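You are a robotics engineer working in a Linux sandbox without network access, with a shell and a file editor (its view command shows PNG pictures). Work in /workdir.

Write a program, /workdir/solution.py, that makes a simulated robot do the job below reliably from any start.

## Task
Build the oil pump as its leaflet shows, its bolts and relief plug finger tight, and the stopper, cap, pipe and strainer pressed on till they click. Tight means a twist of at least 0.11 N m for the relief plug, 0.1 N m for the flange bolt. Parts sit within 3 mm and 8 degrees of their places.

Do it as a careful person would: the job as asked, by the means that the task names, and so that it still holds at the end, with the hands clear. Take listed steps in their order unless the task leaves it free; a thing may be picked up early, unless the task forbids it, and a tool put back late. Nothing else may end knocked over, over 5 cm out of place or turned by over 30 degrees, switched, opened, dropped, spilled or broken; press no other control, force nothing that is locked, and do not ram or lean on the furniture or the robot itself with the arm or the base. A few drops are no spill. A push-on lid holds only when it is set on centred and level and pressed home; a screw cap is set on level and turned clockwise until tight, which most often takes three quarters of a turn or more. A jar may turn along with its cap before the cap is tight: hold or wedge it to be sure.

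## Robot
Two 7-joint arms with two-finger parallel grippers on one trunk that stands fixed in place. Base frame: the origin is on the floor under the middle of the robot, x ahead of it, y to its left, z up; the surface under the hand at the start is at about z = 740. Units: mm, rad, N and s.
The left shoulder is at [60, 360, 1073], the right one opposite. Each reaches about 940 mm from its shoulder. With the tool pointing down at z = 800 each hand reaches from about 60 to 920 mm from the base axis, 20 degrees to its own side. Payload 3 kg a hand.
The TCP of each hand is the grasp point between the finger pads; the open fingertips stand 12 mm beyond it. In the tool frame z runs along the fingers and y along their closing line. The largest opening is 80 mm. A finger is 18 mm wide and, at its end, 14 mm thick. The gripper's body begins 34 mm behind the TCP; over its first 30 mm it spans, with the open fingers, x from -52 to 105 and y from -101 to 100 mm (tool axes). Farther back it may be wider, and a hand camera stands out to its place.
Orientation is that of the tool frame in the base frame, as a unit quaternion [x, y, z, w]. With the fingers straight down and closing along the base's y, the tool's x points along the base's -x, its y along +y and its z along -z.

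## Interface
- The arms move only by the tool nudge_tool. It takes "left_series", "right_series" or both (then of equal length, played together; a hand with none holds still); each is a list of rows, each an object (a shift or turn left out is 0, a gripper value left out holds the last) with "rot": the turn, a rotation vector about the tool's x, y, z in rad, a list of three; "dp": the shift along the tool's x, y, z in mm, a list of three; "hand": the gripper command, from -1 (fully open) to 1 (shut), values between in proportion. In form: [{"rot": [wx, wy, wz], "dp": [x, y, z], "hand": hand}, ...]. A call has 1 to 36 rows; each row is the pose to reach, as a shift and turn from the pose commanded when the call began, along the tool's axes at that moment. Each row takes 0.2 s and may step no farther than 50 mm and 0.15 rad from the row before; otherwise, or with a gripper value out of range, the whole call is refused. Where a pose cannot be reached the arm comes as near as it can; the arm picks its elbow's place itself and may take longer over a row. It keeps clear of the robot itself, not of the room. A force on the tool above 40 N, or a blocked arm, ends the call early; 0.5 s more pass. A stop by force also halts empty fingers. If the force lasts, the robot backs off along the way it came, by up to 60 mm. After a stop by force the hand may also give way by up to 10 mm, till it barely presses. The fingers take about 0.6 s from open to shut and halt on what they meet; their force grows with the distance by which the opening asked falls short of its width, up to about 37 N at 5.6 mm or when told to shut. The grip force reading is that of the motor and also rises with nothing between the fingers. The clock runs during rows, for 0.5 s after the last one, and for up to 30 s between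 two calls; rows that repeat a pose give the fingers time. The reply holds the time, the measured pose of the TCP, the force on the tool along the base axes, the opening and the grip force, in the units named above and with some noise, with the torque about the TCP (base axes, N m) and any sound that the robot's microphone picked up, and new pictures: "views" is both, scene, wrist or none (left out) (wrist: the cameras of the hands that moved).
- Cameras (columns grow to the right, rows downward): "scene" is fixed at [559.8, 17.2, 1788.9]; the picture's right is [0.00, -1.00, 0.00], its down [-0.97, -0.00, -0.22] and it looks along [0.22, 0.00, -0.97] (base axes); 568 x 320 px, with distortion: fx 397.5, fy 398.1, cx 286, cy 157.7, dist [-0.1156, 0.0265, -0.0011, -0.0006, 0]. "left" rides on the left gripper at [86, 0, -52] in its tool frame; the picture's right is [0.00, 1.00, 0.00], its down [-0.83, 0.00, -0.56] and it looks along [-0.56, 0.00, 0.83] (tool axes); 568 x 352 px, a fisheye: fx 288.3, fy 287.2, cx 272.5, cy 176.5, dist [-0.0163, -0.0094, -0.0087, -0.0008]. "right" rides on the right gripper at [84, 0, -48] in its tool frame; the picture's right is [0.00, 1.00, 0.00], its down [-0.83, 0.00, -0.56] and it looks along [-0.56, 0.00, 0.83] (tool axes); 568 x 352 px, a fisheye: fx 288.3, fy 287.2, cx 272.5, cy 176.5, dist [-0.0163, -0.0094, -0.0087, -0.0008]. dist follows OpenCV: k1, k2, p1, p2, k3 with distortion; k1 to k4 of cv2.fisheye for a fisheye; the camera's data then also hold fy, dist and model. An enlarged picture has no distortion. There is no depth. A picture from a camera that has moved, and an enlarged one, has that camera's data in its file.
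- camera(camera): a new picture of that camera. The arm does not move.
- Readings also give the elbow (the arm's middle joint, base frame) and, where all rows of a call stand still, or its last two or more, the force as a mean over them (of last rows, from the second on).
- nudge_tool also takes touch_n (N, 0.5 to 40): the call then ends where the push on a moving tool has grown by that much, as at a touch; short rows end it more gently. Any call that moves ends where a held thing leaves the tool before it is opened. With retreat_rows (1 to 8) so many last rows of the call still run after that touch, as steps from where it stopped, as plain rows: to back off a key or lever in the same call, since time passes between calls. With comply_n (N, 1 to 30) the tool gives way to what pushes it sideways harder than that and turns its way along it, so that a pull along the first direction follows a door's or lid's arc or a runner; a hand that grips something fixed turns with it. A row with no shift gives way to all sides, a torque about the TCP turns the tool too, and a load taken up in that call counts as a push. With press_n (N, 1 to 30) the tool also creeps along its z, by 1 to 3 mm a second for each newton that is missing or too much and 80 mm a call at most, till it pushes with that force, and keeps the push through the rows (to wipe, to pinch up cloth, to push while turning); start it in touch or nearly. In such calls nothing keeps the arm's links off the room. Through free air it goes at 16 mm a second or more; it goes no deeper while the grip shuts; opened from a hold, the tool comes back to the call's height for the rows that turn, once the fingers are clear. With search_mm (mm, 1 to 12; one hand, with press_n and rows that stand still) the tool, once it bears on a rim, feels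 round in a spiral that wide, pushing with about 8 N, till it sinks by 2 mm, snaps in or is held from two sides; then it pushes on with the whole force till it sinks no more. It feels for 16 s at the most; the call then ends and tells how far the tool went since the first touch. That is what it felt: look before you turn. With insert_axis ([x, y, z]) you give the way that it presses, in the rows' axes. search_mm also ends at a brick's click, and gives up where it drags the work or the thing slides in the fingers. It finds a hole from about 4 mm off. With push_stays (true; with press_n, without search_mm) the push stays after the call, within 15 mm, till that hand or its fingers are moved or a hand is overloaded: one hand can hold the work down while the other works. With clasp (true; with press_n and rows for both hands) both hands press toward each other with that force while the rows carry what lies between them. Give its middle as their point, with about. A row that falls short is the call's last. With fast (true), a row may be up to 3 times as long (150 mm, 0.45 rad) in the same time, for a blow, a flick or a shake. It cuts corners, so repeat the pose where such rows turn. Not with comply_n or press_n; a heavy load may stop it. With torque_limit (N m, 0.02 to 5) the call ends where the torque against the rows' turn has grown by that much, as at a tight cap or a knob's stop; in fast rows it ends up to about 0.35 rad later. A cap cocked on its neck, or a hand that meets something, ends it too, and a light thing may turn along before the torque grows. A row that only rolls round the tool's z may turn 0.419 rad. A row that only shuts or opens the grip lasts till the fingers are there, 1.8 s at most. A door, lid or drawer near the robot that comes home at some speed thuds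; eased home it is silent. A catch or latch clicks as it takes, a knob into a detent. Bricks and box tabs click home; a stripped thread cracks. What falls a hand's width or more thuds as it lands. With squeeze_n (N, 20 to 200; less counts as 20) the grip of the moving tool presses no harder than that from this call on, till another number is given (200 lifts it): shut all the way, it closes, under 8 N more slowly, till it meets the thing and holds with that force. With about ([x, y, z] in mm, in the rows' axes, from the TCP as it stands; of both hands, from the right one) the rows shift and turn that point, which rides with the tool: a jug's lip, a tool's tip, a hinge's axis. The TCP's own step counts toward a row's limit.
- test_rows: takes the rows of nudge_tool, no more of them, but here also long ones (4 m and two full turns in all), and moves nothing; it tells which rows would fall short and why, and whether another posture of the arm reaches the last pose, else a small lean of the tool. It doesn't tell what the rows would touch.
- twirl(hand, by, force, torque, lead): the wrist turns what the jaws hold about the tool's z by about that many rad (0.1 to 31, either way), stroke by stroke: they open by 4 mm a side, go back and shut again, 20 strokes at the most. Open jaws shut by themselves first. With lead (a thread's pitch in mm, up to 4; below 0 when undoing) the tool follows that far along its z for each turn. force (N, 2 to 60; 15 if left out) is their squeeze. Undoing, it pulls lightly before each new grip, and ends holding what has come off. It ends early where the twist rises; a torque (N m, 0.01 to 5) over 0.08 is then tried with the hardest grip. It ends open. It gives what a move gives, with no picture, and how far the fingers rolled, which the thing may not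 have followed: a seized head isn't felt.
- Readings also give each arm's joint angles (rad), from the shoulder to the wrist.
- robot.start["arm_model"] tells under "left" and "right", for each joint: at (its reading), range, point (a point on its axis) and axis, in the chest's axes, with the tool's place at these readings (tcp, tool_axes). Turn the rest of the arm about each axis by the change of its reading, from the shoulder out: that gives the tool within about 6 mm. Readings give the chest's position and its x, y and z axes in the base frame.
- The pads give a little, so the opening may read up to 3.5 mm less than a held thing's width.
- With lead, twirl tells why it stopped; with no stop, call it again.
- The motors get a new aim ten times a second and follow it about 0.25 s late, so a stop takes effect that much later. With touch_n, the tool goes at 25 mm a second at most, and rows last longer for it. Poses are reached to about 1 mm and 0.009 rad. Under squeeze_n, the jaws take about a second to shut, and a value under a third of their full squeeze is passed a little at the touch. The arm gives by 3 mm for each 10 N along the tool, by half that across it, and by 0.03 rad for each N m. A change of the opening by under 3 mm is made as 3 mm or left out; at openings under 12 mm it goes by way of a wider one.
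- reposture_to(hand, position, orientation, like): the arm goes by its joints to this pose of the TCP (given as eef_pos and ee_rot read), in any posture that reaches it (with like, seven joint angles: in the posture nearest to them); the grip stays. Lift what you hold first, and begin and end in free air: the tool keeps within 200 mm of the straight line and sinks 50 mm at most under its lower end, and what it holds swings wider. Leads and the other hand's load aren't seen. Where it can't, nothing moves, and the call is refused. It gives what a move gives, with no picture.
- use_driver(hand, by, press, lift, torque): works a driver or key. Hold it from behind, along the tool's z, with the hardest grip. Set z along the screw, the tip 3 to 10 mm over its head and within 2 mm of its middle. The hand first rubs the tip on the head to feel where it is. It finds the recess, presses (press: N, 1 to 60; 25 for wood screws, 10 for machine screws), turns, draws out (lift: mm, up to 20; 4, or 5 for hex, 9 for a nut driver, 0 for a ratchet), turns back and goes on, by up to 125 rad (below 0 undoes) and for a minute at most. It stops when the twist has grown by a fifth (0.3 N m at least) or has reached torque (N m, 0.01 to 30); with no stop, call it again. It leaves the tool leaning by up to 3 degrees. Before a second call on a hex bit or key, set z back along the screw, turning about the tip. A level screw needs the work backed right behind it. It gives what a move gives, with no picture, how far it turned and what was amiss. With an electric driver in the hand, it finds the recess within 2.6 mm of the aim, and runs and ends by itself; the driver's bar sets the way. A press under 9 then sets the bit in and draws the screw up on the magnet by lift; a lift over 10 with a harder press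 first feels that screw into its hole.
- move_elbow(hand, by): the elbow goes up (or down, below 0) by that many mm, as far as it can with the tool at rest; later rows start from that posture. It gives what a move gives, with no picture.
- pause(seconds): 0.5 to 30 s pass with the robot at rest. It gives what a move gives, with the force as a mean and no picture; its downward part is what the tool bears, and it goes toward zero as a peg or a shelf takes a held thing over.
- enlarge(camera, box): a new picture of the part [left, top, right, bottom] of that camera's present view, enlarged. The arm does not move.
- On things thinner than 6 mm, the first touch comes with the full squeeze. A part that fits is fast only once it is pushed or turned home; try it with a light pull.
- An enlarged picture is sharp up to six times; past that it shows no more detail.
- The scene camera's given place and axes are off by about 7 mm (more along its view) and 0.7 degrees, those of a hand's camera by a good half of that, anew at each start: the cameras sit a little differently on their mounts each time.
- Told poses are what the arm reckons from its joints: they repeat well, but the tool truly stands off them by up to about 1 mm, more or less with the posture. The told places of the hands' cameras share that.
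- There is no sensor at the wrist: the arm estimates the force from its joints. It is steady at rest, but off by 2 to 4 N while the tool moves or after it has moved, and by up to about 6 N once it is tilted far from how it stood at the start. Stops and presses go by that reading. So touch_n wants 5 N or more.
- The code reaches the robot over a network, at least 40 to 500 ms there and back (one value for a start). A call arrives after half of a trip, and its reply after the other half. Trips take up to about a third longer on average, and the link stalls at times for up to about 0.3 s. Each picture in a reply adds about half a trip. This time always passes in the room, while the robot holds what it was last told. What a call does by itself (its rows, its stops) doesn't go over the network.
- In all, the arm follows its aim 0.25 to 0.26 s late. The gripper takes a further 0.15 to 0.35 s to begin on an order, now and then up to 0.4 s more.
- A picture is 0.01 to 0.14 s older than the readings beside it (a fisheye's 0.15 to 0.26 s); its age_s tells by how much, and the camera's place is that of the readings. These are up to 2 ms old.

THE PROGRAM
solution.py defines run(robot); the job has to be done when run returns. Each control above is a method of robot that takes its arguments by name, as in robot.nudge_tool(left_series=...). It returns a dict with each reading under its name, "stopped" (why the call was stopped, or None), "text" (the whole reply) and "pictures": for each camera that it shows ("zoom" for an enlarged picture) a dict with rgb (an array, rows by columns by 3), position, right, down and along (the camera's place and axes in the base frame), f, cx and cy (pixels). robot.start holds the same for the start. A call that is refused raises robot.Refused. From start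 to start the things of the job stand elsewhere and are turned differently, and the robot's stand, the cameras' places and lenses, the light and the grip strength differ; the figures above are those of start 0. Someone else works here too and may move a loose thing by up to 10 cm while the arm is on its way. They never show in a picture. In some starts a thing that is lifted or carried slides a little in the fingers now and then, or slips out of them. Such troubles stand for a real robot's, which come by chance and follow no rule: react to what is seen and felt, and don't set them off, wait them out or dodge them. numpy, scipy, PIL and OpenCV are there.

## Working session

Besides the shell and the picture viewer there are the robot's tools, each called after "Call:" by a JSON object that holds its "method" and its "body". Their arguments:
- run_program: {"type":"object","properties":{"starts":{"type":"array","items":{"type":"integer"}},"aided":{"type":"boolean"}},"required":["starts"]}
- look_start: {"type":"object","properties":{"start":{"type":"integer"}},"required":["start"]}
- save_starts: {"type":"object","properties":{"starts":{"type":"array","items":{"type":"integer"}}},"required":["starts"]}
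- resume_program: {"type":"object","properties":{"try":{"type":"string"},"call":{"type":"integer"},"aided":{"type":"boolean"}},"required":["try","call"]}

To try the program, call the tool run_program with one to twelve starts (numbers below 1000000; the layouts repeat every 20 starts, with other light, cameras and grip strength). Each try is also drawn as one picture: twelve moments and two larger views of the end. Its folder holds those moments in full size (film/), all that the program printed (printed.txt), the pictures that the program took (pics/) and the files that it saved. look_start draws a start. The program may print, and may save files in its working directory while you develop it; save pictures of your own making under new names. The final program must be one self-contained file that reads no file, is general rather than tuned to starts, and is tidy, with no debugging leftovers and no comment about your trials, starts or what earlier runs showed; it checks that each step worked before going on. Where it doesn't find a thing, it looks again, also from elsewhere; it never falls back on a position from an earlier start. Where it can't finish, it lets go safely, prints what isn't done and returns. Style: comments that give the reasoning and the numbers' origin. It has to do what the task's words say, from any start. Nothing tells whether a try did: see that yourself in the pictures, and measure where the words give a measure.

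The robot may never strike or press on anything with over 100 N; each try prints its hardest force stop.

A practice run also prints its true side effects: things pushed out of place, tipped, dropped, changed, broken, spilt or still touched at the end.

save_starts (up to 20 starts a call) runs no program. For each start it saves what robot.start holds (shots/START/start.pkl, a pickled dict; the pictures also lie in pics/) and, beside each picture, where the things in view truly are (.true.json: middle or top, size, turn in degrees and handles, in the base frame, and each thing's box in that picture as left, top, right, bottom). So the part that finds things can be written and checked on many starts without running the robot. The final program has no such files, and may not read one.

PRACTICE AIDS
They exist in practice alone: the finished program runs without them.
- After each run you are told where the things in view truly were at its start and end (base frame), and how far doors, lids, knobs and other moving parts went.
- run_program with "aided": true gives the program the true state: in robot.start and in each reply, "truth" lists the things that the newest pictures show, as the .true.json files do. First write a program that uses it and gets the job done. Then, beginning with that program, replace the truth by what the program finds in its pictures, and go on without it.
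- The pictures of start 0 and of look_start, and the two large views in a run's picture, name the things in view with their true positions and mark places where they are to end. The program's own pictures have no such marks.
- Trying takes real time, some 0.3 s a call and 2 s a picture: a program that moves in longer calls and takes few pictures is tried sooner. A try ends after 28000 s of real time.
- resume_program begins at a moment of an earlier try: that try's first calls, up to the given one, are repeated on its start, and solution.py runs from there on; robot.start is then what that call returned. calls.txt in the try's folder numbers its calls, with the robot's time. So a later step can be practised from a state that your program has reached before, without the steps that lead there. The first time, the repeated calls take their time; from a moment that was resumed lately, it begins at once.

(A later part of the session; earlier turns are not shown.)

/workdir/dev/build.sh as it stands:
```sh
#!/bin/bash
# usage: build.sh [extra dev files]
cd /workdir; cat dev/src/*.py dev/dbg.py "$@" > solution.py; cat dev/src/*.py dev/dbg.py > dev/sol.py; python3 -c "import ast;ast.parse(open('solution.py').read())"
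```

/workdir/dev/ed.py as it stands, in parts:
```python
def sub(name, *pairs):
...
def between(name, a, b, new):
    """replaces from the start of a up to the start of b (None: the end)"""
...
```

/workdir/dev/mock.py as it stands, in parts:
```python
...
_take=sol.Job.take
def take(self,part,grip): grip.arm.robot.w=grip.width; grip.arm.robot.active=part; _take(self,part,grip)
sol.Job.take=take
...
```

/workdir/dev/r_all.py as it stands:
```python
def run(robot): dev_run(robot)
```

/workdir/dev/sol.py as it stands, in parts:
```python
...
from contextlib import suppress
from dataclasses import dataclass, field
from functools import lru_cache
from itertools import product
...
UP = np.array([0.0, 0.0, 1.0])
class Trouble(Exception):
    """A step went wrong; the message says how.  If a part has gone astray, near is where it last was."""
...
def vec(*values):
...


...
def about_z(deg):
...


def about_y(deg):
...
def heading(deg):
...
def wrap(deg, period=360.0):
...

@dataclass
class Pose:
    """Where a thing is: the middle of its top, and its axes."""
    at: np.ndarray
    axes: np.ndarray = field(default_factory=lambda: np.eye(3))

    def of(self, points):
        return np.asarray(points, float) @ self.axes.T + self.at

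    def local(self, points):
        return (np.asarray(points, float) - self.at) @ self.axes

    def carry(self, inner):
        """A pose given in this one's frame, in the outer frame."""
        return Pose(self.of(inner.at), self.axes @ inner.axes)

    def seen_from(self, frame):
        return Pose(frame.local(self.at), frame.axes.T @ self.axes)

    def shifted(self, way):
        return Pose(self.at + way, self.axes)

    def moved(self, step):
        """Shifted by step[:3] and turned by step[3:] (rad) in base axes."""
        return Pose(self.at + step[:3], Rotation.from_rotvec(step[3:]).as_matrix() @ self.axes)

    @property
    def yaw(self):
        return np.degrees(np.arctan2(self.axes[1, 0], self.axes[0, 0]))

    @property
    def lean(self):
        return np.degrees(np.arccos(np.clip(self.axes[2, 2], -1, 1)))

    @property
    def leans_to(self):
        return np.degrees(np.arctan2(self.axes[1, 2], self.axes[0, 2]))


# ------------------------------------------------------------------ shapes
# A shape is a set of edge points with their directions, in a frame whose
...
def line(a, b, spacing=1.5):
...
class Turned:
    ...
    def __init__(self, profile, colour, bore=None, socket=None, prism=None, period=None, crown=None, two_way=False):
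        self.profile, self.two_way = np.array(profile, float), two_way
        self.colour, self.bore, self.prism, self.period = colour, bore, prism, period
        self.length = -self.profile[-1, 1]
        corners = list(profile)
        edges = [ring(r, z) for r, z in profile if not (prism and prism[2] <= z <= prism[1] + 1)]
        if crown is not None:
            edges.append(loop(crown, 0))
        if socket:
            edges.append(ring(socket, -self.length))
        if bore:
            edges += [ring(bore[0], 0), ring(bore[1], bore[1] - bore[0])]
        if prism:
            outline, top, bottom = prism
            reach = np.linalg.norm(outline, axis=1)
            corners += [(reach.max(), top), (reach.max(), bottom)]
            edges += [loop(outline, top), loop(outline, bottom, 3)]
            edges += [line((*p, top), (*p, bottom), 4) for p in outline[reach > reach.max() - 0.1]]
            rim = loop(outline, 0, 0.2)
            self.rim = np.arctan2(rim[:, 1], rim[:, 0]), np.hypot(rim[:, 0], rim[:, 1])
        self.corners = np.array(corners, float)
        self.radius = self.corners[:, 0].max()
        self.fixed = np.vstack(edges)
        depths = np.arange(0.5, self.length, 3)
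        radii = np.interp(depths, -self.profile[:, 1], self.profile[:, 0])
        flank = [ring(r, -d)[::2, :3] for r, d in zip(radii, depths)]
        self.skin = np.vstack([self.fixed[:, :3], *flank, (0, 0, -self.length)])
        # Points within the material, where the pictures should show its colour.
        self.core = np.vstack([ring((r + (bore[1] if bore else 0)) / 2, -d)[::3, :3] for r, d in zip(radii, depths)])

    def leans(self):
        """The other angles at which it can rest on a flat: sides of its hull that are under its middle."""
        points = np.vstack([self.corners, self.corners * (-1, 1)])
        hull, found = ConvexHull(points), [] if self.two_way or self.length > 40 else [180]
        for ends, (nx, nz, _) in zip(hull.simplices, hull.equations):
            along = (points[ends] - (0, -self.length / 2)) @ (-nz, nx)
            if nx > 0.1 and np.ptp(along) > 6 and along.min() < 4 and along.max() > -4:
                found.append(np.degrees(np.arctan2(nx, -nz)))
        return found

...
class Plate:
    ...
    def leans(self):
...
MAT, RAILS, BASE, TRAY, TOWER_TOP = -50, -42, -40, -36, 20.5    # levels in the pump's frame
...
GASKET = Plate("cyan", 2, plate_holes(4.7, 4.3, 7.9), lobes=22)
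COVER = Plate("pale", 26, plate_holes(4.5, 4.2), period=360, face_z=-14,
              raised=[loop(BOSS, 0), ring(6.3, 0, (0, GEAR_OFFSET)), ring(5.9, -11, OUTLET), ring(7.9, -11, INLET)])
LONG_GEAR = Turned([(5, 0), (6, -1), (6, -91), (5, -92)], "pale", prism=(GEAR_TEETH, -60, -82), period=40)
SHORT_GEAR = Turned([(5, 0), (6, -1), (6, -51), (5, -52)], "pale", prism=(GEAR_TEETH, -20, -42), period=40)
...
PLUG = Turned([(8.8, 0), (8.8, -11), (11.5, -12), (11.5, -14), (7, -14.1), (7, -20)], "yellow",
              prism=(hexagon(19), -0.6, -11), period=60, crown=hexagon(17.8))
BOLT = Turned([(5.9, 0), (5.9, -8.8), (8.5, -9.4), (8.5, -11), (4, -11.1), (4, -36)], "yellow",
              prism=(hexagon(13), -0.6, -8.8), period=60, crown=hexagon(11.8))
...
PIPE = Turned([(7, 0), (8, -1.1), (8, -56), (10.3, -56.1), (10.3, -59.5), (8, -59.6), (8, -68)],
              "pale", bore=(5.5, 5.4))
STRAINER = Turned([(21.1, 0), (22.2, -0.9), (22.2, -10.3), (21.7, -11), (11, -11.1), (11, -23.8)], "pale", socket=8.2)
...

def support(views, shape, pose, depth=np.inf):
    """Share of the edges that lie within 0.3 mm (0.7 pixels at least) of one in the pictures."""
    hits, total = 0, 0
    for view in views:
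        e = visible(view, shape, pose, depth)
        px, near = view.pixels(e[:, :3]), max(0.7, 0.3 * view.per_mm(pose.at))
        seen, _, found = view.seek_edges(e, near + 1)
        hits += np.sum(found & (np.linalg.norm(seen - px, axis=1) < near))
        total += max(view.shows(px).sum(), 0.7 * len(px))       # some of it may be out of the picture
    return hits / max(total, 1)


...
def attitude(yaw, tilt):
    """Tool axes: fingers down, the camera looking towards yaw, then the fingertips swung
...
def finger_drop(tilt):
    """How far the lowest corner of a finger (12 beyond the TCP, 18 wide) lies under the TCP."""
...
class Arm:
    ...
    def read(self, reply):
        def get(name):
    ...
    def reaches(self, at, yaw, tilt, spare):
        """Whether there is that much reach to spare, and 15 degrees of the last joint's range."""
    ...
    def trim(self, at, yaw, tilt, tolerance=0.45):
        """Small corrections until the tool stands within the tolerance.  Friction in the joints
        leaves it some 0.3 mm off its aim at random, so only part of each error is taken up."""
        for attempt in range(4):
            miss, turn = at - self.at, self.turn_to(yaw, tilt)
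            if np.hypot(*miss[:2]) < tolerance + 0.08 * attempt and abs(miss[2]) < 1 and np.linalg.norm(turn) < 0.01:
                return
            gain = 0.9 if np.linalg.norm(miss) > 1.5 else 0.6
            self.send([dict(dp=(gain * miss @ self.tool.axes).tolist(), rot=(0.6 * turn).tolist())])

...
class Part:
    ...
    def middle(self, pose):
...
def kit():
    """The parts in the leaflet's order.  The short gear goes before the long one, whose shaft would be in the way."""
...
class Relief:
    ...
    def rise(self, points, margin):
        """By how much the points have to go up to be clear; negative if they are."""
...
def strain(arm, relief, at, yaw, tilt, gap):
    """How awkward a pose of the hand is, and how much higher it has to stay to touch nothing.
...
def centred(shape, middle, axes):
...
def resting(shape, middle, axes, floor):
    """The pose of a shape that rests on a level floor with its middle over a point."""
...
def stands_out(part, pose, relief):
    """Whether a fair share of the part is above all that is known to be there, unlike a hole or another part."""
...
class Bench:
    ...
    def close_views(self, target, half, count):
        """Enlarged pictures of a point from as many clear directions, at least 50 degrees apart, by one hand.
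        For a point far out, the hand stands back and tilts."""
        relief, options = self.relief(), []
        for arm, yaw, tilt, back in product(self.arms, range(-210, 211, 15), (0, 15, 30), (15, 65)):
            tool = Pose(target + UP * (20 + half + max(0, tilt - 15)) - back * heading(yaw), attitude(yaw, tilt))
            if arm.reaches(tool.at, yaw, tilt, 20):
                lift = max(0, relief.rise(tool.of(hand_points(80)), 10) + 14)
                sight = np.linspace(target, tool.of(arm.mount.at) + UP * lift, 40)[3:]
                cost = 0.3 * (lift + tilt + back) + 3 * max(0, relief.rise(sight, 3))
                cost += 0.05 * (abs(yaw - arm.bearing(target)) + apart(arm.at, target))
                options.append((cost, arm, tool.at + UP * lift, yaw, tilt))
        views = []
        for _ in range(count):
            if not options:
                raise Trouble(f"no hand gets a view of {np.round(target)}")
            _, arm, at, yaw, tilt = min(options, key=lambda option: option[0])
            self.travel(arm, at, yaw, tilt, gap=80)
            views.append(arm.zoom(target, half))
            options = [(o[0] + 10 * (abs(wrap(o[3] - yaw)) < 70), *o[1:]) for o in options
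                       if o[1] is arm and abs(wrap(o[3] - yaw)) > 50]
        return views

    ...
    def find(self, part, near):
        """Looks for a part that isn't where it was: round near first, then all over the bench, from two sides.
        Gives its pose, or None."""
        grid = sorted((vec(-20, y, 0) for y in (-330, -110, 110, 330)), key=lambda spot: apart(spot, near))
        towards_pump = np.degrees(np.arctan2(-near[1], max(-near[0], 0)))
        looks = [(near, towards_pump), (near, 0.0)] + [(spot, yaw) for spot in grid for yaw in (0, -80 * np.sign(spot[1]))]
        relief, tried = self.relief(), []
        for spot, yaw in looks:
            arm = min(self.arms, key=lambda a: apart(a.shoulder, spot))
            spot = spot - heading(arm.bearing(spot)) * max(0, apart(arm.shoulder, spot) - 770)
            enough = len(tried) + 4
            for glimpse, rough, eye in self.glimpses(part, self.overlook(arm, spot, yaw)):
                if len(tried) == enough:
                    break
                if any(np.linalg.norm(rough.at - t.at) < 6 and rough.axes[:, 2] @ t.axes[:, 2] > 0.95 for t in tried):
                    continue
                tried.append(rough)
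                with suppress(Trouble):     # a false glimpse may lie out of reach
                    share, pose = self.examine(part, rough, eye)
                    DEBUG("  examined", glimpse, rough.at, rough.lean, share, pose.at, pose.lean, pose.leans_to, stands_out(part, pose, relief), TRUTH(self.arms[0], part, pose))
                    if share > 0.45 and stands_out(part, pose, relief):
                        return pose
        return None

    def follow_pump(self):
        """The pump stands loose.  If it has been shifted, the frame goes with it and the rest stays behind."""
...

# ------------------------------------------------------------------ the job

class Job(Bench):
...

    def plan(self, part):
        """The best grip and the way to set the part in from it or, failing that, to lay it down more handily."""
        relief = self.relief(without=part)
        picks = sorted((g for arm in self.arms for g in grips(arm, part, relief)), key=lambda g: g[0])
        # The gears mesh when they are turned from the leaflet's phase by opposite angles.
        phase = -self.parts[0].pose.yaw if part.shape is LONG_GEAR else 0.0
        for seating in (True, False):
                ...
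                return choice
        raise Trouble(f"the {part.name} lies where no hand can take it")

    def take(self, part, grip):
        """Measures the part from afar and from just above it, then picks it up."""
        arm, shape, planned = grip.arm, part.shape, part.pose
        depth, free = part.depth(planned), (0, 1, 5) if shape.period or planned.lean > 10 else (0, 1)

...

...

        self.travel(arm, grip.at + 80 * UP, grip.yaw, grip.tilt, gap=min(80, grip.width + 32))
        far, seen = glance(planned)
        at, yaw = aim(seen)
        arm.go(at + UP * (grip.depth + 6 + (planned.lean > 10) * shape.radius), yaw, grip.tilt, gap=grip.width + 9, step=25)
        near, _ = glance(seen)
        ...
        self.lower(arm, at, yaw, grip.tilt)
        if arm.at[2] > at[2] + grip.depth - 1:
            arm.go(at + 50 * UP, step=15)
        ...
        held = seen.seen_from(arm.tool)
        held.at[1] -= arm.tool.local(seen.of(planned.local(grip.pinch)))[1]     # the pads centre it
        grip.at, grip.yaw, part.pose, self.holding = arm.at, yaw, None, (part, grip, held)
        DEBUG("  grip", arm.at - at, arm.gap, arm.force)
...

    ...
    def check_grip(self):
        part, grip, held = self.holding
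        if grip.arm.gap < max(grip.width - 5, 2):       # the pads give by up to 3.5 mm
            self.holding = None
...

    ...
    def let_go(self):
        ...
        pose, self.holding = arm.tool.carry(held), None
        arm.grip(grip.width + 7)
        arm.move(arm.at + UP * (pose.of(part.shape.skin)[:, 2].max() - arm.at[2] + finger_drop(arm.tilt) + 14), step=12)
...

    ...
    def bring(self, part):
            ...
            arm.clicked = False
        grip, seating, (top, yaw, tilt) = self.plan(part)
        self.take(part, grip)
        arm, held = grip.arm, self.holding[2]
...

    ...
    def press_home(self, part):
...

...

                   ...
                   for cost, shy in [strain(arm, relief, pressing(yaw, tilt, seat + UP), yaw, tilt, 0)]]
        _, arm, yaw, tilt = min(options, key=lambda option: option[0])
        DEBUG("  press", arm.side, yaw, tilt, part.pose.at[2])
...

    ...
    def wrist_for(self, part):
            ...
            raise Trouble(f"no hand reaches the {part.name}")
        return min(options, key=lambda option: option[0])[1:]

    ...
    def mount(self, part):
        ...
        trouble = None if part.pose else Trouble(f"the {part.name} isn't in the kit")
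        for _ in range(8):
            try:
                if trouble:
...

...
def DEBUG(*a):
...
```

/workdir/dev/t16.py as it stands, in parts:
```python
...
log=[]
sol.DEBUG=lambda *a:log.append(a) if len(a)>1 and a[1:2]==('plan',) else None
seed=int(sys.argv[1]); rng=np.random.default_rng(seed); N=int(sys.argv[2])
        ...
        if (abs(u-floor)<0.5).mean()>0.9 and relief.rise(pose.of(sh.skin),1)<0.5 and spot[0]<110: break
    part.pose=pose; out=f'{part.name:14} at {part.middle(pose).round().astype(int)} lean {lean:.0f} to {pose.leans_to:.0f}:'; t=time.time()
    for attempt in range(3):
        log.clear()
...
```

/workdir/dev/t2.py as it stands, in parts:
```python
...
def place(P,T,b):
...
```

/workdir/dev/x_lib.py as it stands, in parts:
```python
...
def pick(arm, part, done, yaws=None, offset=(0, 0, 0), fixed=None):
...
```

```bash
cd /workdir && sed -i "s/if len(a)>1 and a\[1:2\]==('plan',) else None/if len(a)>1 and isinstance(a[1],str) and a[1]=='plan' else None/" dev/t16.py && python3 - <<'E'
import sys; sys.path.insert(0,'/workdir/dev')
from sol import *
for p in kit(): print(p.name,np.round(p.shape.leans()),end='; ')
E
echo; (timeout 550 python3 dev/t16.py 1 5 0 1 2 4 6 7 8 > /tmp/a.txt 2>&1 & timeout 550 python3 dev/t16.py 2 5 9 13 14 15 16 17 18 > /tmp/b.txt 2>&1; wait); cat /tmp/a.txt /tmp/b.txt | sed 's/  */ /g; s/lies where no hand can take it//' | cut -c1-210
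```

```text
short gear [ 90.  31. 129.]; long gear [105.  31.]; dowel 1 [90.]; dowel 2 [90.]; relief plunger [90.]; relief spring [90.]; relief plug [180.  93.  53.]; gasket []; cover []; flange bolt 1 [180.  80.]; flange bolt 2 [180.  80.]; flange bolt 3 [180.  80.]; flange bolt 4 [180.  80.]; stopper [180.  90.  65.]; collar [90.]; sprocket [90.]; cap [180.  90.]; pipe [92.]; strainer [180.  90.  50.]; 
short gear at [ 56 133 -30] lean 129 to 112: FAIL the short gear  0s
short gear at [ 54 279 -16] lean 129 to -76: relay(l -76/0 d7.0 lean 129 drop 0) relay(l 11/0 d7.0 lean 129 drop 0) relay(l 11/0 d7.0 lean 129 drop 0) 2s
short gear at [-94 -79 -30] lean 90 to -165: SEATED(l -165/-50 d7.0 -> -30/40) 0s
short gear at [-32 123 -25] lean 31 to -53: SEATED(l -53/0 d7.0 -> -30/31) 0s
short gear at [ 28 104 -25] lean 31 to -114: SEATED(l -114/-25 d7.0 -> -30/6) 0s
long gear at [ 13 208 6] lean 31 to 170: SEATED(l -10/12 d7.0 -> -130/-19) 0s
long gear at [16 30 42] lean 31 to -70: SEATED(l -70/0 d7.0 -> -30/31) 0s
long gear at [ 58 126 -33] lean 105 to -29: relay(l -29/0 d7.0 lean 105 drop 0) relay(l 11/0 d7.0 lean 105 drop 0) relay(l 11/0 d7.0 lean 105 drop 0) 2s
long gear at [ 6 32 42] lean 31 to 88: SEATED(l -92/12 d7.0 -> -130/-19) 0s
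long gear at [ 50 101 -8] lean 31 to -1: SEATED(l -1/12 d7.0 -> -30/43) 0s
dowel 1 at [29 32 4] lean 90 to 135: FAIL the dowel 1  0s
dowel 1 at [ 14 113 -46] lean 90 to -149: relay(l -59/0 d3.2 lean 90 drop 0) SEATED(l -169/-45 d3.2 -> -10/45) 1s
dowel 1 at [-54 -82 -36] lean 90 to 161: SEATED(r 161/-45 d3.2 -> 10/45) 1s
dowel 1 at [-38 123 -46] lean 90 to 102: relay(l -78/0 d3.2 lean 90 drop 0) SEATED(r 180/-45 d3.2 -> 10/45) 1s
dowel 1 at [-21 173 -32] lean 90 to -10: relay(l -10/0 d3.2 lean 90 drop 0) SEATED(l -169/-45 d3.2 -> -10/45) 1s
relief plunger at [-16 -43 7] lean 90 to -171: SEATED(l -171/-45 d6.2 -> -40/45) 1s
relief plunger at [-10 -30 7] lean 90 to 142: relay(r 52/12 d6.2 lean 90 drop 0) SEATED(l -169/-45 d6.2 -> -40/45) 1s
relief plunger at [ 23 -10 7] lean 90 to -87: FAIL the relief plunger  0s
relief plunger at [-45 131 -43] lean 90 to 75: relay(l -105/0 d6.2 lean 90 drop 0) SEATED(l -180/-45 d6.2 -> -40/45) 1s
relief plunger at [ 31 -33 7] lean 90 to 46: relay(r 46/12 d6.2 lean 90 drop 46) SEATED(l -178/-45 d6.2 -> -40/45) [('hand', 0.6), ('hand', 4.4), ('hand', 8.3)] 1s
relief plug at [ 35 253 -24] lean 53 to -142: SEATED(l -142/-12 d7.0 -> -30/41) [('hand', 3.6), ('hand', 3.6), ('hand', 35.9)] 0s
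relief plug at [ -9 222 -25] lean 93 to -17: relay(l 73/0 d7.0 lean 93 drop 0) SEATED(l -169/-50 d7.0 -> -40/43) [('hand', 10.8), ('hand', 10.8), ('hand', 10.8)] 1s
relief plug at [ -2 267 -26] lean 180 to -102: relay(l -102/-45 d7.0 lean 110 drop 0) SEATED(l -169/-50 d7.0 -> -40/43) [('hand', 10.8), ('hand', 10.8), ('hand', 10.8)] 1s
relief plug at [ -8 200 -25] lean 93 to 69: SEATED(l 69/-50 d7.0 -> -10/43) [('hand', 4.1), ('hand', 10.8), ('hand', 10.8)] 0s
relief plug at [ 23 268 -24] lean 53 to -144: SEATED(l -144/-12 d7.0 -> -30/41) [('hand', 3.6), ('hand', 3.6), ('hand', 35.9)] 0s
gasket at [-182 -219 -49] lean 0 to 0: relay(r -8/0 d2.5 lean 0 drop 8) SEATED(r 90/12 d5.0 -> 90/12) [('hand', 0.5), ('hand', 0.5), ('hand', 0.5)] 1s
gasket at [-120 -97 -49] lean 0 to 0: relay(r -3/0 d2.5 lean 0 drop 8) SEATED(r 90/12 d5.0 -> 90/12) [('hand', 0.5), ('hand', 0.5), ('hand', 0.5)] 1s
gasket at [-138 -60 -49] lean 0 to 0: relay(r -7/0 d2.5 lean 0 drop 8) SEATED(r 90/12 d5.0 -> 90/12) [('hand', 0.5), ('hand', 0.5), ('hand', 0.5)] 1s
gasket at [-131 -78 -49] lean 0 to 0: relay(r -21/0 d2.5 lean 0 drop 8) SEATED(r 90/12 d5.0 -> 90/12) [('hand', 0.5), ('hand', 0.5), ('hand', 0.5)] 1s
gasket at [-174 -256 -49] lean 0 to 0: relay(r 0/0 d2.5 lean 0 drop 8) SEATED(r 90/12 d5.0 -> 90/12) [('hand', 0.5), ('hand', 0.5), ('hand', 0.5)] 1s
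cover at [ 53 -216 -37] lean 0 to 0: SEATED(r 10/15 d11.0 -> 0/15) 0s
cover at [ 12 -189 -37] lean 0 to 0: FAIL the cover  0s
cover at [ 25 -198 -37] lean 0 to 0: SEATED(r -17/15 d11.0 -> -0/15) 0s
cover at [ 52 -217 -37] lean 0 to 0: SEATED(r 21/15 d11.0 -> -0/15) 0s
cover at [ 65 -213 -37] lean 0 to 0: SEATED(r 5/15 d11.0 -> -0/15) 0s
flange bolt 1 at [-70 138 -32] lean 180 to -144: relay(l -64/-35 d7.0 lean 120 drop 1) SEATED(l -169/-50 d7.0 -> -20/30) 2s
flange bolt 1 at [-50 114 -32] lean 180 to 99: relay(l -181/-35 d7.0 lean 120 drop 1) SEATED(l -169/-50 d7.0 -> -20/30) 2s
flange bolt 1 at [-72 107 -43] lean 80 to 170: SEATED(r 170/-35 d3.6 -> 30/45) 0s
flange bolt 1 at [-100 39 -43] lean 80 to -42: relay(l -42/0 d3.3 lean 80 drop 0) SEATED(l -169/-50 d7.0 -> -20/30) 1s
flange bolt 1 at [-14 101 -32] lean 180 to 146: relay(l 66/-35 d7.0 lean 120 drop 0) SEATED(l -169/-50 d7.0 -> -20/30) 1s
stopper at [ 21 127 -40] lean 180 to -39: relay(l 81/-45 d7.0 lean 110 drop 2) relay(l 11/0 d7.0 lean 90 drop 0) relay(l 11/0 d7.0 lean 90 drop 0) 3s
stopper at [-27 96 -41] lean 90 to -111: relay(l -111/12 d7.0 lean 90 drop 0) relay(l 11/0 d7.0 lean 90 drop 0) relay(l 11/0 d7.0 lean 90 drop 0) 2s
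stopper at [-35 274 -26] lean 180 to 14: relay(l -86/-45 d7.0 lean 110 drop 2) relay(l 11/0 d7.0 lean 90 drop 0) relay(l 11/0 d7.0 lean 90 drop 0) 2s
stopper at [-41 108 -40] lean 180 to -59: relay(l -199/-45 d7.0 lean 110 drop 2) relay(l 11/0 d7.0 lean 90 drop 0) relay(l 11/0 d7.0 lean 90 drop 0) 2s
stopper at [ 13 295 -26] lean 180 to 147: relay(l -93/-45 d7.0 lean 110 drop 2) relay(l 11/0 d7.0 lean 90 drop 0) relay(l 11/0 d7.0 lean 90 drop 0) 2s
collar at [ 79 -262 -39] lean 90 to -143: relay(r 37/12 d7.0 lean 90 drop 0) SEATED(l -169/-45 d7.0 -> -30/45) 1s
collar at [ 58 -261 -39] lean 90 to 36: relay(r -54/12 d7.0 lean 90 drop 0) SEATED(l -169/-45 d7.0 -> -30/45) 1s
collar at [ -9 -181 -39] lean 90 to -112: relay(r 68/0 d7.0 lean 90 drop 0) SEATED(l -172/-45 d7.0 -> -30/45) 1s
collar at [ 46 -143 -39] lean 90 to -26: FAIL the collar  0s
collar at [ 24 -208 -39] lean 90 to 132: relay(r -48/0 d7.0 lean 90 drop 0) SEATED(r 182/-45 d7.0 -> 30/45) 1s
sprocket at [ 2 -170 -28] lean 90 to 76: relay(r 76/0 d6.9 lean 90 drop 0) SEATED(l -169/-50 d7.0 -> -20/40) 1s
sprocket at [ -29 -240 -28] lean 90 to 103: relay(r -77/0 d7.0 lean 90 drop 0) SEATED(r 182/-50 d7.0 -> 40/40) 1s
sprocket at [ -33 -167 -28] lean 90 to -48: relay(r 132/12 d7.0 lean 90 drop 0) SEATED(l -169/-50 d7.0 -> -20/40) 1s
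sprocket at [ 2 -340 -28] lean 90 to 139: SEATED(r 139/-50 d7.0 -> 45/40) 0s
sprocket at [ 25 -155 -28] lean 90 to -163: SEATED(r 197/-50 d7.0 -> 45/40) 0s
cap at [ 76 -316 -40] lean 90 to 38: relay(r 38/12 d7.0 lean 90 drop 53) SEATED(r 182/-45 d7.0 -> 30/45) 1s
cap at [ 87 -408 -43] lean 180 to 93: relay(r 153/-25 d7.0 lean 130 drop 72) SEATED(r 182/-45 d7.0 -> 30/45) 1s
cap at [ 50 -247 -43] lean 180 to -12: relay(r 128/-25 d7.0 lean 130 drop 72) SEATED(r 182/-45 d7.0 -> 30/45) 1s
cap at [ 33 -359 -43] lean 180 to -134: relay(r -94/-25 d7.0 lean 130 drop 72) SEATED(r 182/-45 d7.0 -> 30/45) 2s
cap at [ 31 -77 -30] lean 90 to 141: FAIL the cap  0s
pipe at [ 35 208 -27] lean 92 to 55: relay(l -125/0 d7.0 lean 92 drop 0) SEATED(r 180/-50 d7.0 -> 30/42) 1s
pipe at [-24 203 -27] lean 92 to -31: relay(l 59/0 d7.0 lean 92 drop 0) SEATED(r 191/-50 d7.0 -> 30/42) 1s
pipe at [ 10 291 -27] lean 92 to 5: relay(l 5/0 d7.0 lean 92 drop 0) SEATED(r 191/-50 d7.0 -> 30/42) 2s
pipe at [-83 109 -41] lean 92 to -92: relay(l -92/0 d7.0 lean 92 drop 0) SEATED(r 191/-50 d7.0 -> 30/42) 1s
pipe at [ 26 350 -27] lean 92 to 175: SEATED(l -185/-50 d7.0 -> 0/42) 1s
strainer at [-136 -316 -34] lean 50 to -118: relay(r 62/0 d7.0 lean 50 drop 0) SEATED(l -172/-12 d7.0 -> -30/38) 2s
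strainer at [ -71 -321 -34] lean 50 to -145: relay(r 35/0 d7.0 lean 50 drop 0) SEATED(l -172/-12 d7.0 -> -30/38) 2s
strainer at [-84 77 -28] lean 90 to -144: SEATED(l -144/-50 d3.1 -> -30/40) 1s
strainer at [ -32 -242 -28] lean 90 to -136: relay(r 44/0 d7.0 lean 90 drop 0) SEATED(l -172/-50 d7.0 -> -30/40) 2s
strainer at [ -79 -285 -34] lean 50 to 64: SEATED(r 64/-12 d7.0 -> 30/38) 0s
```

```bash
cd /workdir && python3 - <<'E'
import sys; sys.path.insert(0,'/workdir/dev')
from ed import *
sub('a_', 'from dataclasses import dataclass, field\n', 'from dataclasses import dataclass, field, replace\n')
sub('b_', '''        """The other angles at which it can rest on a flat: sides of its hull that are under its middle."""
''', '''        """The other angles at which it can rest on a flat: sides of its hull that are under its weight."""
''', '''            along = (points[ends] - (0, -self.length / 2)) @ (-nz, nx)
''', '''            along = (points[ends] - (0, self.balance)) @ (-nz, nx)
''', '''        # Points within the material,''', '''        girth = np.maximum(radii, reach.mean() * (top > -depths) * (-depths > bottom)) if prism else radii
        self.balance = np.average(-depths, weights=girth ** 2)
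        # Points within the material,''')
between('h_', '@dataclass\nclass Grip', '# ------------------------------------------------------------------ the job', '''@dataclass
class Pinch:
    point: np.ndarray       # the point of the part that comes midway between the pads
    depth: float            # how far the fingertips reach under it
    width: float
    yaws: np.ndarray
    seats: bool = False     # whether the part can be set in from there
    cost: float = 0.0


@dataclass
class Grip:
    arm: Arm
    pinch: Pinch
    at: np.ndarray
    yaw: float
    tilt: float

    def held(self, pose):
        return pose.seen_from(Pose(self.at, attitude(self.yaw, self.tilt)))


def every(step):
    return np.arange(-360, 361, step)


def pinches(part):
    """The ways to pinch the part as it is."""
    pose, shape = part.pose, part.shape
    if shape is GASKET:
        # Its lobes leave no room beside the shafts: take it across its waist, from cusp (13.3) to edge (51.4),
        # set back by 0.6 so that the slanting inner finger passes midway between the shafts.
        waist = [Pinch(pose.of((x, -0.6 * side, 0)), part.bite, part.width, pose.yaw + 90 * side + every(360), True)
                 for x in (-32.35, 32.35) for side in (-1, 1) if pose.lean < 1.5]
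        # Flat on the mat or askew, it is taken between a lobe and an end, to be put back on its rails.
        slant = np.radians(pose.lean)
        return waist + [Pinch(pose.of((0, y, 0)), 5 + 12 * np.sin(slant), 21.4 * np.cos(slant), pose.yaw + every(180))
                        for y in (-48.8, 48.8)]
    if shape is COVER:      # by the ends of its boss, or across it
        return [Pinch(pose.at, part.bite, part.width, pose.yaw + every(180), pose.lean < 10),
                Pinch(pose.at, part.bite, 24, pose.yaw + 90 + every(180))]
    if pose.lean < 10:
        return [Pinch(pose.at, part.bite, part.width, pose.yaw + every(60 if part.pitch else 10), True)]
    # A slanting finger spans 15 mm along the part: it has to miss flanges and teeth, and be near a long part's middle.
    down = {PLUG: -3, BOLT: -3, SHORT_GEAR: 4, LONG_GEAR: 30, PIPE: 25, STRAINER: 3}.get(shape, 0)
    yaws = pose.leans_to + every(180 if pose.lean < 170 else 20)
    ways = [Pinch(pose.of((0, 0, -down)), 7, part.width, yaws, True),
            Pinch(pose.of((0, 0, 1 - shape.length)), 7, 2 * shape.profile[-2, 0], yaws, cost=10)]
    # In a tight corner any grab round its middle will do; the pads turn it into line.
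    for turn in range(0, 180, 30):
        across = pose.of(shape.skin) @ heading(pose.leans_to + turn + 90)
        point = part.middle(pose) + heading(pose.leans_to + turn + 90) * (
            (across.max() + across.min()) / 2 - part.middle(pose) @ heading(pose.leans_to + turn + 90))
        if np.ptp(across) < 70:
            ways.append(Pinch(point, 7, np.ptp(across), pose.leans_to + turn + every(180), cost=40 if turn else 20))
    return ways


def grips(arm, part, relief):
    """The best grips of one hand for each pinch and tilt, as (cost, grip)."""
    tilts = (0, 4, 8, 12, 15, 18, 22) if part.pose.lean < 10 or part.flat else (-50, -45, -35, -25, -12, 0, 12)
    for pinch, tilt, aside in product(pinches(part), tilts, (0, -6, 6)):
        options = []
        for yaw in pinch.yaws:
            at = pinch.point + aside * heading(yaw) + UP * (finger_drop(tilt) - pinch.depth)
            cost, shy = strain(arm, relief, at, yaw, tilt, int(pinch.width) + 8)
            if np.isfinite(cost) and pinch.depth - shy > (2.5 if pinch.seats else min(2.5, part.shape.length / 2)):
                shy = min(shy, pinch.depth - 2.5)       # for the thin gasket the fingertips go right down to the mat
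                grip = Grip(arm, replace(pinch, depth=pinch.depth - shy), at + UP * shy, yaw, tilt)
                options.append((cost + pinch.cost + 4 * shy + 5 * abs(aside), grip))
        yield from sorted(options, key=lambda option: option[0])[:3 if aside == 0 else 1]


def seatings(part, grip, relief, phase):
    """The ways to hold the part upright at its seat from this grip, as (cost, (top, yaw, tilt)).
    phase is the yaw that the part needs there."""
    held, period = grip.held(part.pose), part.shape.period
    tilt = np.degrees(np.arctan2(-held.axes[0, 2], -held.axes[2, 2]))
    # The plug is given its first turn from this grip, which would sweep a slanting hand into the pump.
    if not grip.pinch.seats or not -25 < tilt < (25 if part.shape is PLUG else 46):
        return
    yaws = every(10)
    if period and not part.pitch:
        yaws = every(period) + phase - Pose(held.at, attitude(0, tilt) @ held.axes).yaw
    top = vec(*part.seat[:2], part.rest)
    for yaw in yaws:
        cost, shy = strain(grip.arm, relief, top - attitude(yaw, tilt) @ held.at, yaw, tilt, int(grip.pinch.width) + 6)
        if np.isfinite(cost) and part.rest + shy <= part.sure:
            yield cost + 2 * shy + 0.03 * abs(yaw - grip.yaw), (top + UP * shy, yaw, tilt)


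def layings(part, grip, relief):
    """The ways to lay the part down from this grip, as (cost, (top, yaw, tilt), the pose in which it comes to rest).
    A plate goes back to its place in the kit.  The rest goes to the free mat round the pump, as it is or tipped
    upwards, and best with its top towards the robot, where the hand has room to slant down to it."""
    arm, shape, held = grip.arm, part.shape, grip.held(part.pose)
    if part.flat and part.home:
        places, floor, tilts = [part.home.at], part.floor, [grip.tilt]
        yaws = grip.yaw + wrap(part.home.yaw - part.pose.yaw, shape.period) + every(360)
    else:
        places, floor = [vec(-125, y, 0) for y in (-130, -60, 10, 110)] + [vec(-10, -200, 0), vec(-20, 117, 0)], MAT
        tilts, yaws = [grip.tilt] + [20, 27] * bool(grip.tilt < -20), grip.yaw + every(30)
    for spot, yaw, tilt in product(places, yaws, tilts):
        if not arm.reaches(spot, yaw, tilt, 0):
            continue
        laid = resting(shape, spot, attitude(yaw, tilt) @ held.axes, floor + 0.5)
        cost, shy = strain(arm, relief, laid.at - attitude(yaw, tilt) @ held.at, yaw, tilt, int(grip.pinch.width) + 8)
        if np.isfinite(cost) and shy < 8 and relief.rise(laid.of(shape.skin), 10) < 0:
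            lean = min([0, *shape.leans()], key=lambda angle: abs(angle - laid.lean))
            towards = 30 * round(laid.leans_to / 30) * bool(lean)
            cost += 4 * shy + 0.03 * abs(yaw - grip.yaw) + abs(lean - laid.lean) + 0.2 * bool(lean) * (180 - abs(towards))
            outcome = part.home if part.flat else resting(shape, spot, about_z(towards) @ about_y(lean), floor)
            yield cost, (laid.at + UP * shy, yaw, tilt), outcome


''')
between('h_', '    def plan(self', '    def take(self', '''    def options(self, part, relief):
        """The grips on the part as (cost, grip), and the ways to set it in from them as (cost, grip, goal)."""
        picks = [pick for arm in self.arms for pick in grips(arm, part, relief)]
        # The gears mesh when they are turned from the leaflet's phase by opposite angles.
        phase = -self.parts[0].pose.yaw if part.shape is LONG_GEAR else 0.0
        return picks, [(cost + more, grip, goal) for cost, grip in picks for more, goal in seatings(part, grip, relief, phase)]

    def plan(self, part):
        """The best grip, its goal (top, yaw, tilt) and whether that is the seat; if not, it is a handier place."""
        relief = self.relief(without=part)
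        picks, direct = self.options(part, relief)
        if direct:
            return *cheapest(direct)[1:], True
        # What counts is whether it can be set in from the new place, or else at least be tipped up from there.
        by_tilt = {(grip.arm, grip.tilt): (cost, grip) for cost, grip in sorted(picks, key=lambda pick: -pick[0])}
        ways = [(cost + more, grip, *way) for cost, grip in by_tilt.values() for more, *way in layings(part, grip, relief)]
        choice, outlook = (np.inf,), {}
        for cost, grip, goal, outcome in sorted(ways, key=lambda way: way[0]):
            key = tuple(np.round(outcome.of(UP), 1))
            if cost < choice[0] and key not in outlook and len(outlook) < 60:
                picks, direct = self.options(replace(part, pose=outcome), relief)
                outlook[key] = 0 if direct else 150 if any(g.tilt < -40 for _, g in picks) else 300
            choice = cheapest([choice, (cost + outlook.get(key, np.inf), grip, goal)])
        if np.isinf(choice[0]):
            raise Trouble(f"the {part.name} lies where no hand can take it")
        return *choice[1:], False

''')
sub('c_', '''def support(''', '''def cheapest(options):
    """The entry with the lowest first member."""
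    return min(options, key=lambda entry: entry[0])


def support(''')
sub('g_', 'min(options, key=lambda option: option[0])', 'cheapest(options)')
sub('h_', '''        grip, seating, (top, yaw, tilt) = self.plan(part)
''', '''        grip, (top, yaw, tilt), seating = self.plan(part)
        DEBUG(part.name, "plan", 0, grip.arm.side, grip.yaw, grip.tilt, grip.at - grip.pinch.point, grip.pinch.depth, grip.pinch.width, seating, top, yaw, tilt)
''',
'''        arm, shape, planned = grip.arm, part.shape, part.pose
''', '''        arm, pinch, shape, planned = grip.arm, grip.pinch, part.shape, part.pose
''',
'gap=min(80, grip.width + 32))', 'gap=min(80, pinch.width + 32))',
'''(grip.depth + 6 + (planned.lean > 10) * shape.radius), yaw, grip.tilt, gap=grip.width + 9, step=25)''', '''(pinch.depth + 6 + (planned.lean > 10) * shape.radius), yaw, grip.tilt, gap=pinch.width + 9, step=25)''',
'if arm.at[2] > at[2] + grip.depth - 1:', 'if arm.at[2] > at[2] + pinch.depth - 1:',
'planned.local(grip.pinch)))[1]     # the pads centre it\n', '''planned.local(pinch.point)))[1]    # the pads centre it
        if not pinch.seats:
            pinch.width = min(pinch.width, arm.gap + 2)     # it may have turned between the pads
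''',
'max(grip.width - 5, 2):', 'max(grip.pinch.width - 5, 2):',
'arm.grip(grip.width + 7)', 'arm.grip(grip.pinch.width + 7)',
'''        _, arm, yaw, tilt = min(options, key=lambda option: option[0])''', '''        _, arm, yaw, tilt = cheapest(options)''',
'''        return min(options, key=lambda option: option[0])[1:]''', '''        return cheapest(options)[1:]''',
'''        for _ in range(8):
            try:''', '''        for _ in range(10):
            try:''',
'''        across = pose.of(shape.skin) @ heading(pose.leans_to + turn + 90)
        point = part.middle(pose) + heading(pose.leans_to + turn + 90) * (
            (across.max() + across.min()) / 2 - part.middle(pose) @ heading(pose.leans_to + turn + 90))
        if np.ptp(across) < 70:
''', '''        closing = heading(pose.leans_to + turn + 90)
        across = (pose.of(shape.skin) - part.middle(pose)) @ closing
        if np.ptp(across) < 70:
            point = part.middle(pose) + closing * (across.max() + across.min()) / 2
''')
sub('g_', '''                    if share > 0.45 and stands_out(part, pose, relief):
                        return pose
''', '''                    if share > 0.45 and stands_out(part, pose, relief):
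                        # Where both ends are alike, the one nearer the robot is the handier top.
                        flip = part.shape.two_way and pose.lean > 80 and pose.axes[0, 2] > 0
                        return centred(part.shape, part.middle(pose), pose.axes * (1, -1, -1)) if flip else pose
''')
t=open('dev/mock.py').read().replace("grip.arm.robot.w=grip.width","grip.arm.robot.w=grip.pinch.width"); open('dev/mock.py','w').write(t)
t=open('dev/t16.py').read().replace("for attempt in range(3)","for attempt in range(4)").replace("    part.pose=pose; out","    if sh.two_way and lean>80 and pose.axes[0,2]>0: pose=centred(sh,part.middle(pose),pose.axes*(1,-1,-1))\n    part.pose=pose; out"); open('dev/t16.py','w').write(t)
E
dev/build.sh dev/r_all.py; python3 - <<'E'
import sys; sys.path.insert(0,'/workdir/dev')
from sol import *
for p in kit(): print(p.name,np.round(p.shape.leans()),end='; ')
E
echo; (timeout 550 python3 dev/t16.py 1 5 0 1 2 4 6 8 > /tmp/a.txt 2>&1 & timeout 550 python3 dev/t16.py 2 4 9 13 14 16 17 18 > /tmp/b.txt 2>&1; wait); cat /tmp/a.txt /tmp/b.txt | sed 's/  */ /g; s/lies where no hand can take it//' | cut -c1-210
```

```text
short gear [ 90.  31. 129.]; long gear [105.  90.  31.]; dowel 1 [90.]; dowel 2 [90.]; relief plunger [90.]; relief spring [90.]; relief plug [180.  93.  53.]; gasket []; cover []; flange bolt 1 [180.  80.  96.]; flange bolt 2 [180.  80.  96.]; flange bolt 3 [180.  80.  96.]; flange bolt 4 [180.  80.  96.]; stopper [180.  90.  65.]; collar [90.]; sprocket [90.]; cap [180.  90.]; pipe [92.]; strainer [180.  90.  50.]; 
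short gear at [ 56 133 -30] lean 129 to 112: relay(l -128/-12 d7.0 lean 129 drop 0) relay(r 172/-35 d5.7 lean 74 drop 0) SEATED(r 172/-50 d7.0 -> 40/40) 42s
short gear at [ 54 279 -16] lean 129 to -76: relay(l -76/0 d7.0 lean 129 drop 0) relay(l -166/-35 d5.7 lean 74 drop 0) SEATED(r 194/-50 d7.0 -> 40/40) 44s
short gear at [-94 -79 -30] lean 90 to -165: SEATED(l -165/-50 d7.0 -> -30/40) 1s
short gear at [-32 123 -25] lean 31 to -53: SEATED(l -53/0 d7.0 -> -30/31) 0s
short gear at [ 28 104 -25] lean 31 to -114: SEATED(l -114/-25 d7.0 -> -30/6) 0s
long gear at [ 13 208 6] lean 31 to 170: SEATED(l -10/12 d7.0 -> -130/-19) 1s
long gear at [16 30 42] lean 31 to -70: SEATED(l -70/0 d7.0 -> -30/31) 0s
long gear at [ 6 32 42] lean 31 to 88: SEATED(l -92/12 d7.0 -> -130/-19) 0s
long gear at [ 50 101 -30] lean 90 to -1: relay(l -1/12 d7.0 lean 90 drop 0) SEATED(l -181/-50 d7.0 -> -40/40) 2s
long gear at [ 38 124 -8] lean 31 to -85: SEATED(l -85/0 d7.0 -> -30/31) 0s
dowel 1 at [ 0 54 4] lean 90 to 152: SEATED(l -208/-45 d3.2 -> -10/45) 1s
dowel 1 at [-88 65 -46] lean 90 to 132: relay(l -48/0 d3.2 lean 90 drop 0) SEATED(l -168/-45 d3.2 -> -10/45) 4s
dowel 1 at [-48 277 -32] lean 90 to 113: relay(l -67/0 d3.2 lean 90 drop 0) SEATED(r 173/-45 d3.2 -> 10/45) 3s
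dowel 1 at [ -6 219 -32] lean 90 to 103: relay(l -77/0 d3.2 lean 90 drop 0) SEATED(l -167/-45 d3.2 -> -10/45) 3s
dowel 1 at [-12 207 -32] lean 90 to -126: relay(l 54/0 d3.2 lean 90 drop 0) SEATED(r 174/-45 d3.2 -> 10/45) 3s
relief plunger at [ 29 -107 -33] lean 90 to 125: FAIL the relief plunger  0s
relief plunger at [ 70 123 -43] lean 90 to 141: relay(l 21/12 d6.2 lean 90 drop 0) SEATED(r 171/-45 d6.2 -> 30/45) 3s
relief plunger at [-45 129 -43] lean 90 to 171: relay(l -99/0 d6.2 lean 90 drop 0) SEATED(r 171/-50 d6.2 -> 30/40) 3s
relief plunger at [30 3 7] lean 90 to 111: relay(l -69/12 d6.2 lean 90 drop 0) SEATED(r 171/-45 d6.2 -> 30/45) 2s
relief plunger at [ 21 100 -43] lean 90 to 176: relay(l -94/12 d6.2 lean 90 drop 0) SEATED(r 176/-50 d6.2 -> 30/40) 2s
relief plug at [-22 6 10] lean 180 to 137: relay(l -3/0 d4.2 lean 180 drop 0) relay(r 167/-25 d7.0 lean 48 drop 0) SEATED(r 167/-50 d7.0 -> 30/3) 40s
relief plug at [ -4 183 -26] lean 180 to -10: relay(l -10/0 d7.0 lean 180 drop 0) relay(l -190/-25 d7.0 lean 48 drop 0) SEATED(r 170/-50 d7.0 -> 30/3) 39s
relief plug at [ 3 169 -26] lean 180 to 134: relay(l -6/0 d7.0 lean 180 drop 0) relay(l -46/0 d7.0 lean 93 drop 0) relay(l -166/-25 d7.0 lean 48 drop 1) SEATED(l -166/-35 d7.0 -> -30/18) 69s
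relief plug at [ 16 137 -40] lean 180 to -96: relay(l -96/0 d7.0 lean 180 drop 0) relay(l -186/-25 d7.0 lean 48 drop 1) SEATED(r 174/-50 d7.0 -> 30/3) 34s
relief plug at [ 61 278 -25] lean 93 to -169: relay(l -169/-25 d7.0 lean 48 drop 0) SEATED(l -169/-35 d7.0 -> -30/18) 4s
cover at [ 24 -207 -37] lean 0 to 0: SEATED(r -19/15 d11.0 -> -0/15) 0s
cover at [ 27 -201 -37] lean 0 to 0: FAIL the cover  0s
cover at [ 14 -196 -37] lean 0 to 0: SEATED(r -20/12 d11.0 -> -0/12) 0s
cover at [ 55 -209 -37] lean 0 to 0: SEATED(r 10/15 d11.0 -> -0/15) 0s
cover at [ 39 -221 -37] lean 0 to 0: SEATED(r -1/15 d11.0 -> -0/15) 0s
flange bolt 1 at [-70 138 -43] lean 80 to -144: relay(l -84/0 d6.3 lean 80 drop 0) SEATED(l -174/-50 d7.0 -> -20/30) 4s
flange bolt 1 at [-50 114 -32] lean 180 to 99: relay(l -21/0 d7.0 lean 180 drop 0) relay(l -201/-35 d7.0 lean 50 drop 0) SEATED(l -131/-50 d7.0 -> -20/30) 49s
flange bolt 1 at [-72 107 -43] lean 80 to 170: SEATED(r 170/-35 d3.6 -> 30/45) 1s
flange bolt 1 at [-100 39 -41] lean 96 to -42: relay(l -42/0 d7.0 lean 96 drop 0) relay(r 168/-50 d6.3 lean 19 drop 1) SEATED(l -12/0 d7.5 -> -20/-0) 50s
stopper at [ 32 118 -40] lean 180 to 146: relay(l -94/0 d7.0 lean 180 drop 0) relay(l -184/-25 d7.0 lean 45 drop 0) SEATED(l -184/-45 d7.0 -> -10/20) 41s
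stopper at [ 21 127 -40] lean 180 to -39: relay(l -79/0 d7.0 lean 180 drop 0) relay(l -159/-25 d7.0 lean 45 drop 1) SEATED(l -189/-45 d7.0 -> -10/20) 51s
stopper at [-27 96 -41] lean 90 to -111: relay(l 69/-25 d7.0 lean 90 drop 0) relay(r 189/-25 d7.0 lean 45 drop 1) SEATED(l -201/-45 d7.0 -> -10/20) 48s
stopper at [-35 274 -26] lean 180 to 14: relay(l -6/0 d7.0 lean 180 drop 0) relay(l -166/-25 d7.0 lean 45 drop 0) SEATED(l -166/-45 d7.0 -> -10/20) 41s
collar at [-29 -78 -29] lean 90 to 121: FAIL the collar  0s
collar at [ 78 -108 -39] lean 90 to 96: FAIL the collar  0s
collar at [ 15 -161 -39] lean 90 to -115: relay(r 65/12 d7.0 lean 90 drop 0) SEATED(l -175/-45 d7.0 -> -30/45) 3s
collar at [ 88 -151 -39] lean 90 to -153: FAIL the collar  0s
cap at [ 24 -177 -43] lean 180 to 82: relay(r 202/-50 d7.0 lean 110 drop 1) SEATED(r 172/-45 d7.0 -> 30/45) 10s
cap at [ 34 -90 -30] lean 90 to -26: FAIL the cap  0s
cap at [ 72 -386 -43] lean 180 to -172: relay(r 128/-50 d7.0 lean 110 drop 1) relay(r -52/0 d7.0 lean 90 drop 0) SEATED(l -172/-45 d7.0 -> -30/45) 11s
cap at [ 54 -398 -40] lean 90 to 109: SEATED(r 109/-45 d7.0 -> 30/45) 1s
pipe at [ 5 256 -27] lean 92 to 161: relay(l -19/0 d7.0 lean 92 drop 0) SEATED(r 191/-50 d7.0 -> 30/42) 2s
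pipe at [-30 184 -27] lean 92 to -42: relay(l -42/0 d7.0 lean 92 drop 1) SEATED(r 168/-50 d7.0 -> 30/42) 3s
pipe at [ 49 124 -41] lean 92 to -162: relay(l 18/0 d7.0 lean 92 drop 1) SEATED(r 168/-50 d7.0 -> 30/42) 2s
pipe at [-36 121 -41] lean 92 to 168: SEATED(l -192/-50 d5.9 -> 0/42) 1s
strainer at [-102 -40 -28] lean 90 to -20: relay(l -20/12 d7.0 lean 90 drop 0) SEATED(l -170/-50 d7.0 -> -30/40) 3s
strainer at [ -87 -222 -28] lean 90 to 31: relay(r 31/0 d7.0 lean 90 drop 0) SEATED(l -179/-50 d7.0 -> -30/40) 3s
strainer at [-47 -88 -18] lean 90 to -10: relay(l -160/-12 d7.0 lean 90 drop 0) SEATED(r 170/-50 d7.0 -> 30/40) 3s
strainer at [ -85 -219 -28] lean 90 to -126: relay(r 54/0 d7.0 lean 90 drop 0) SEATED(r 174/-50 d7.0 -> 30/40) 4s
```

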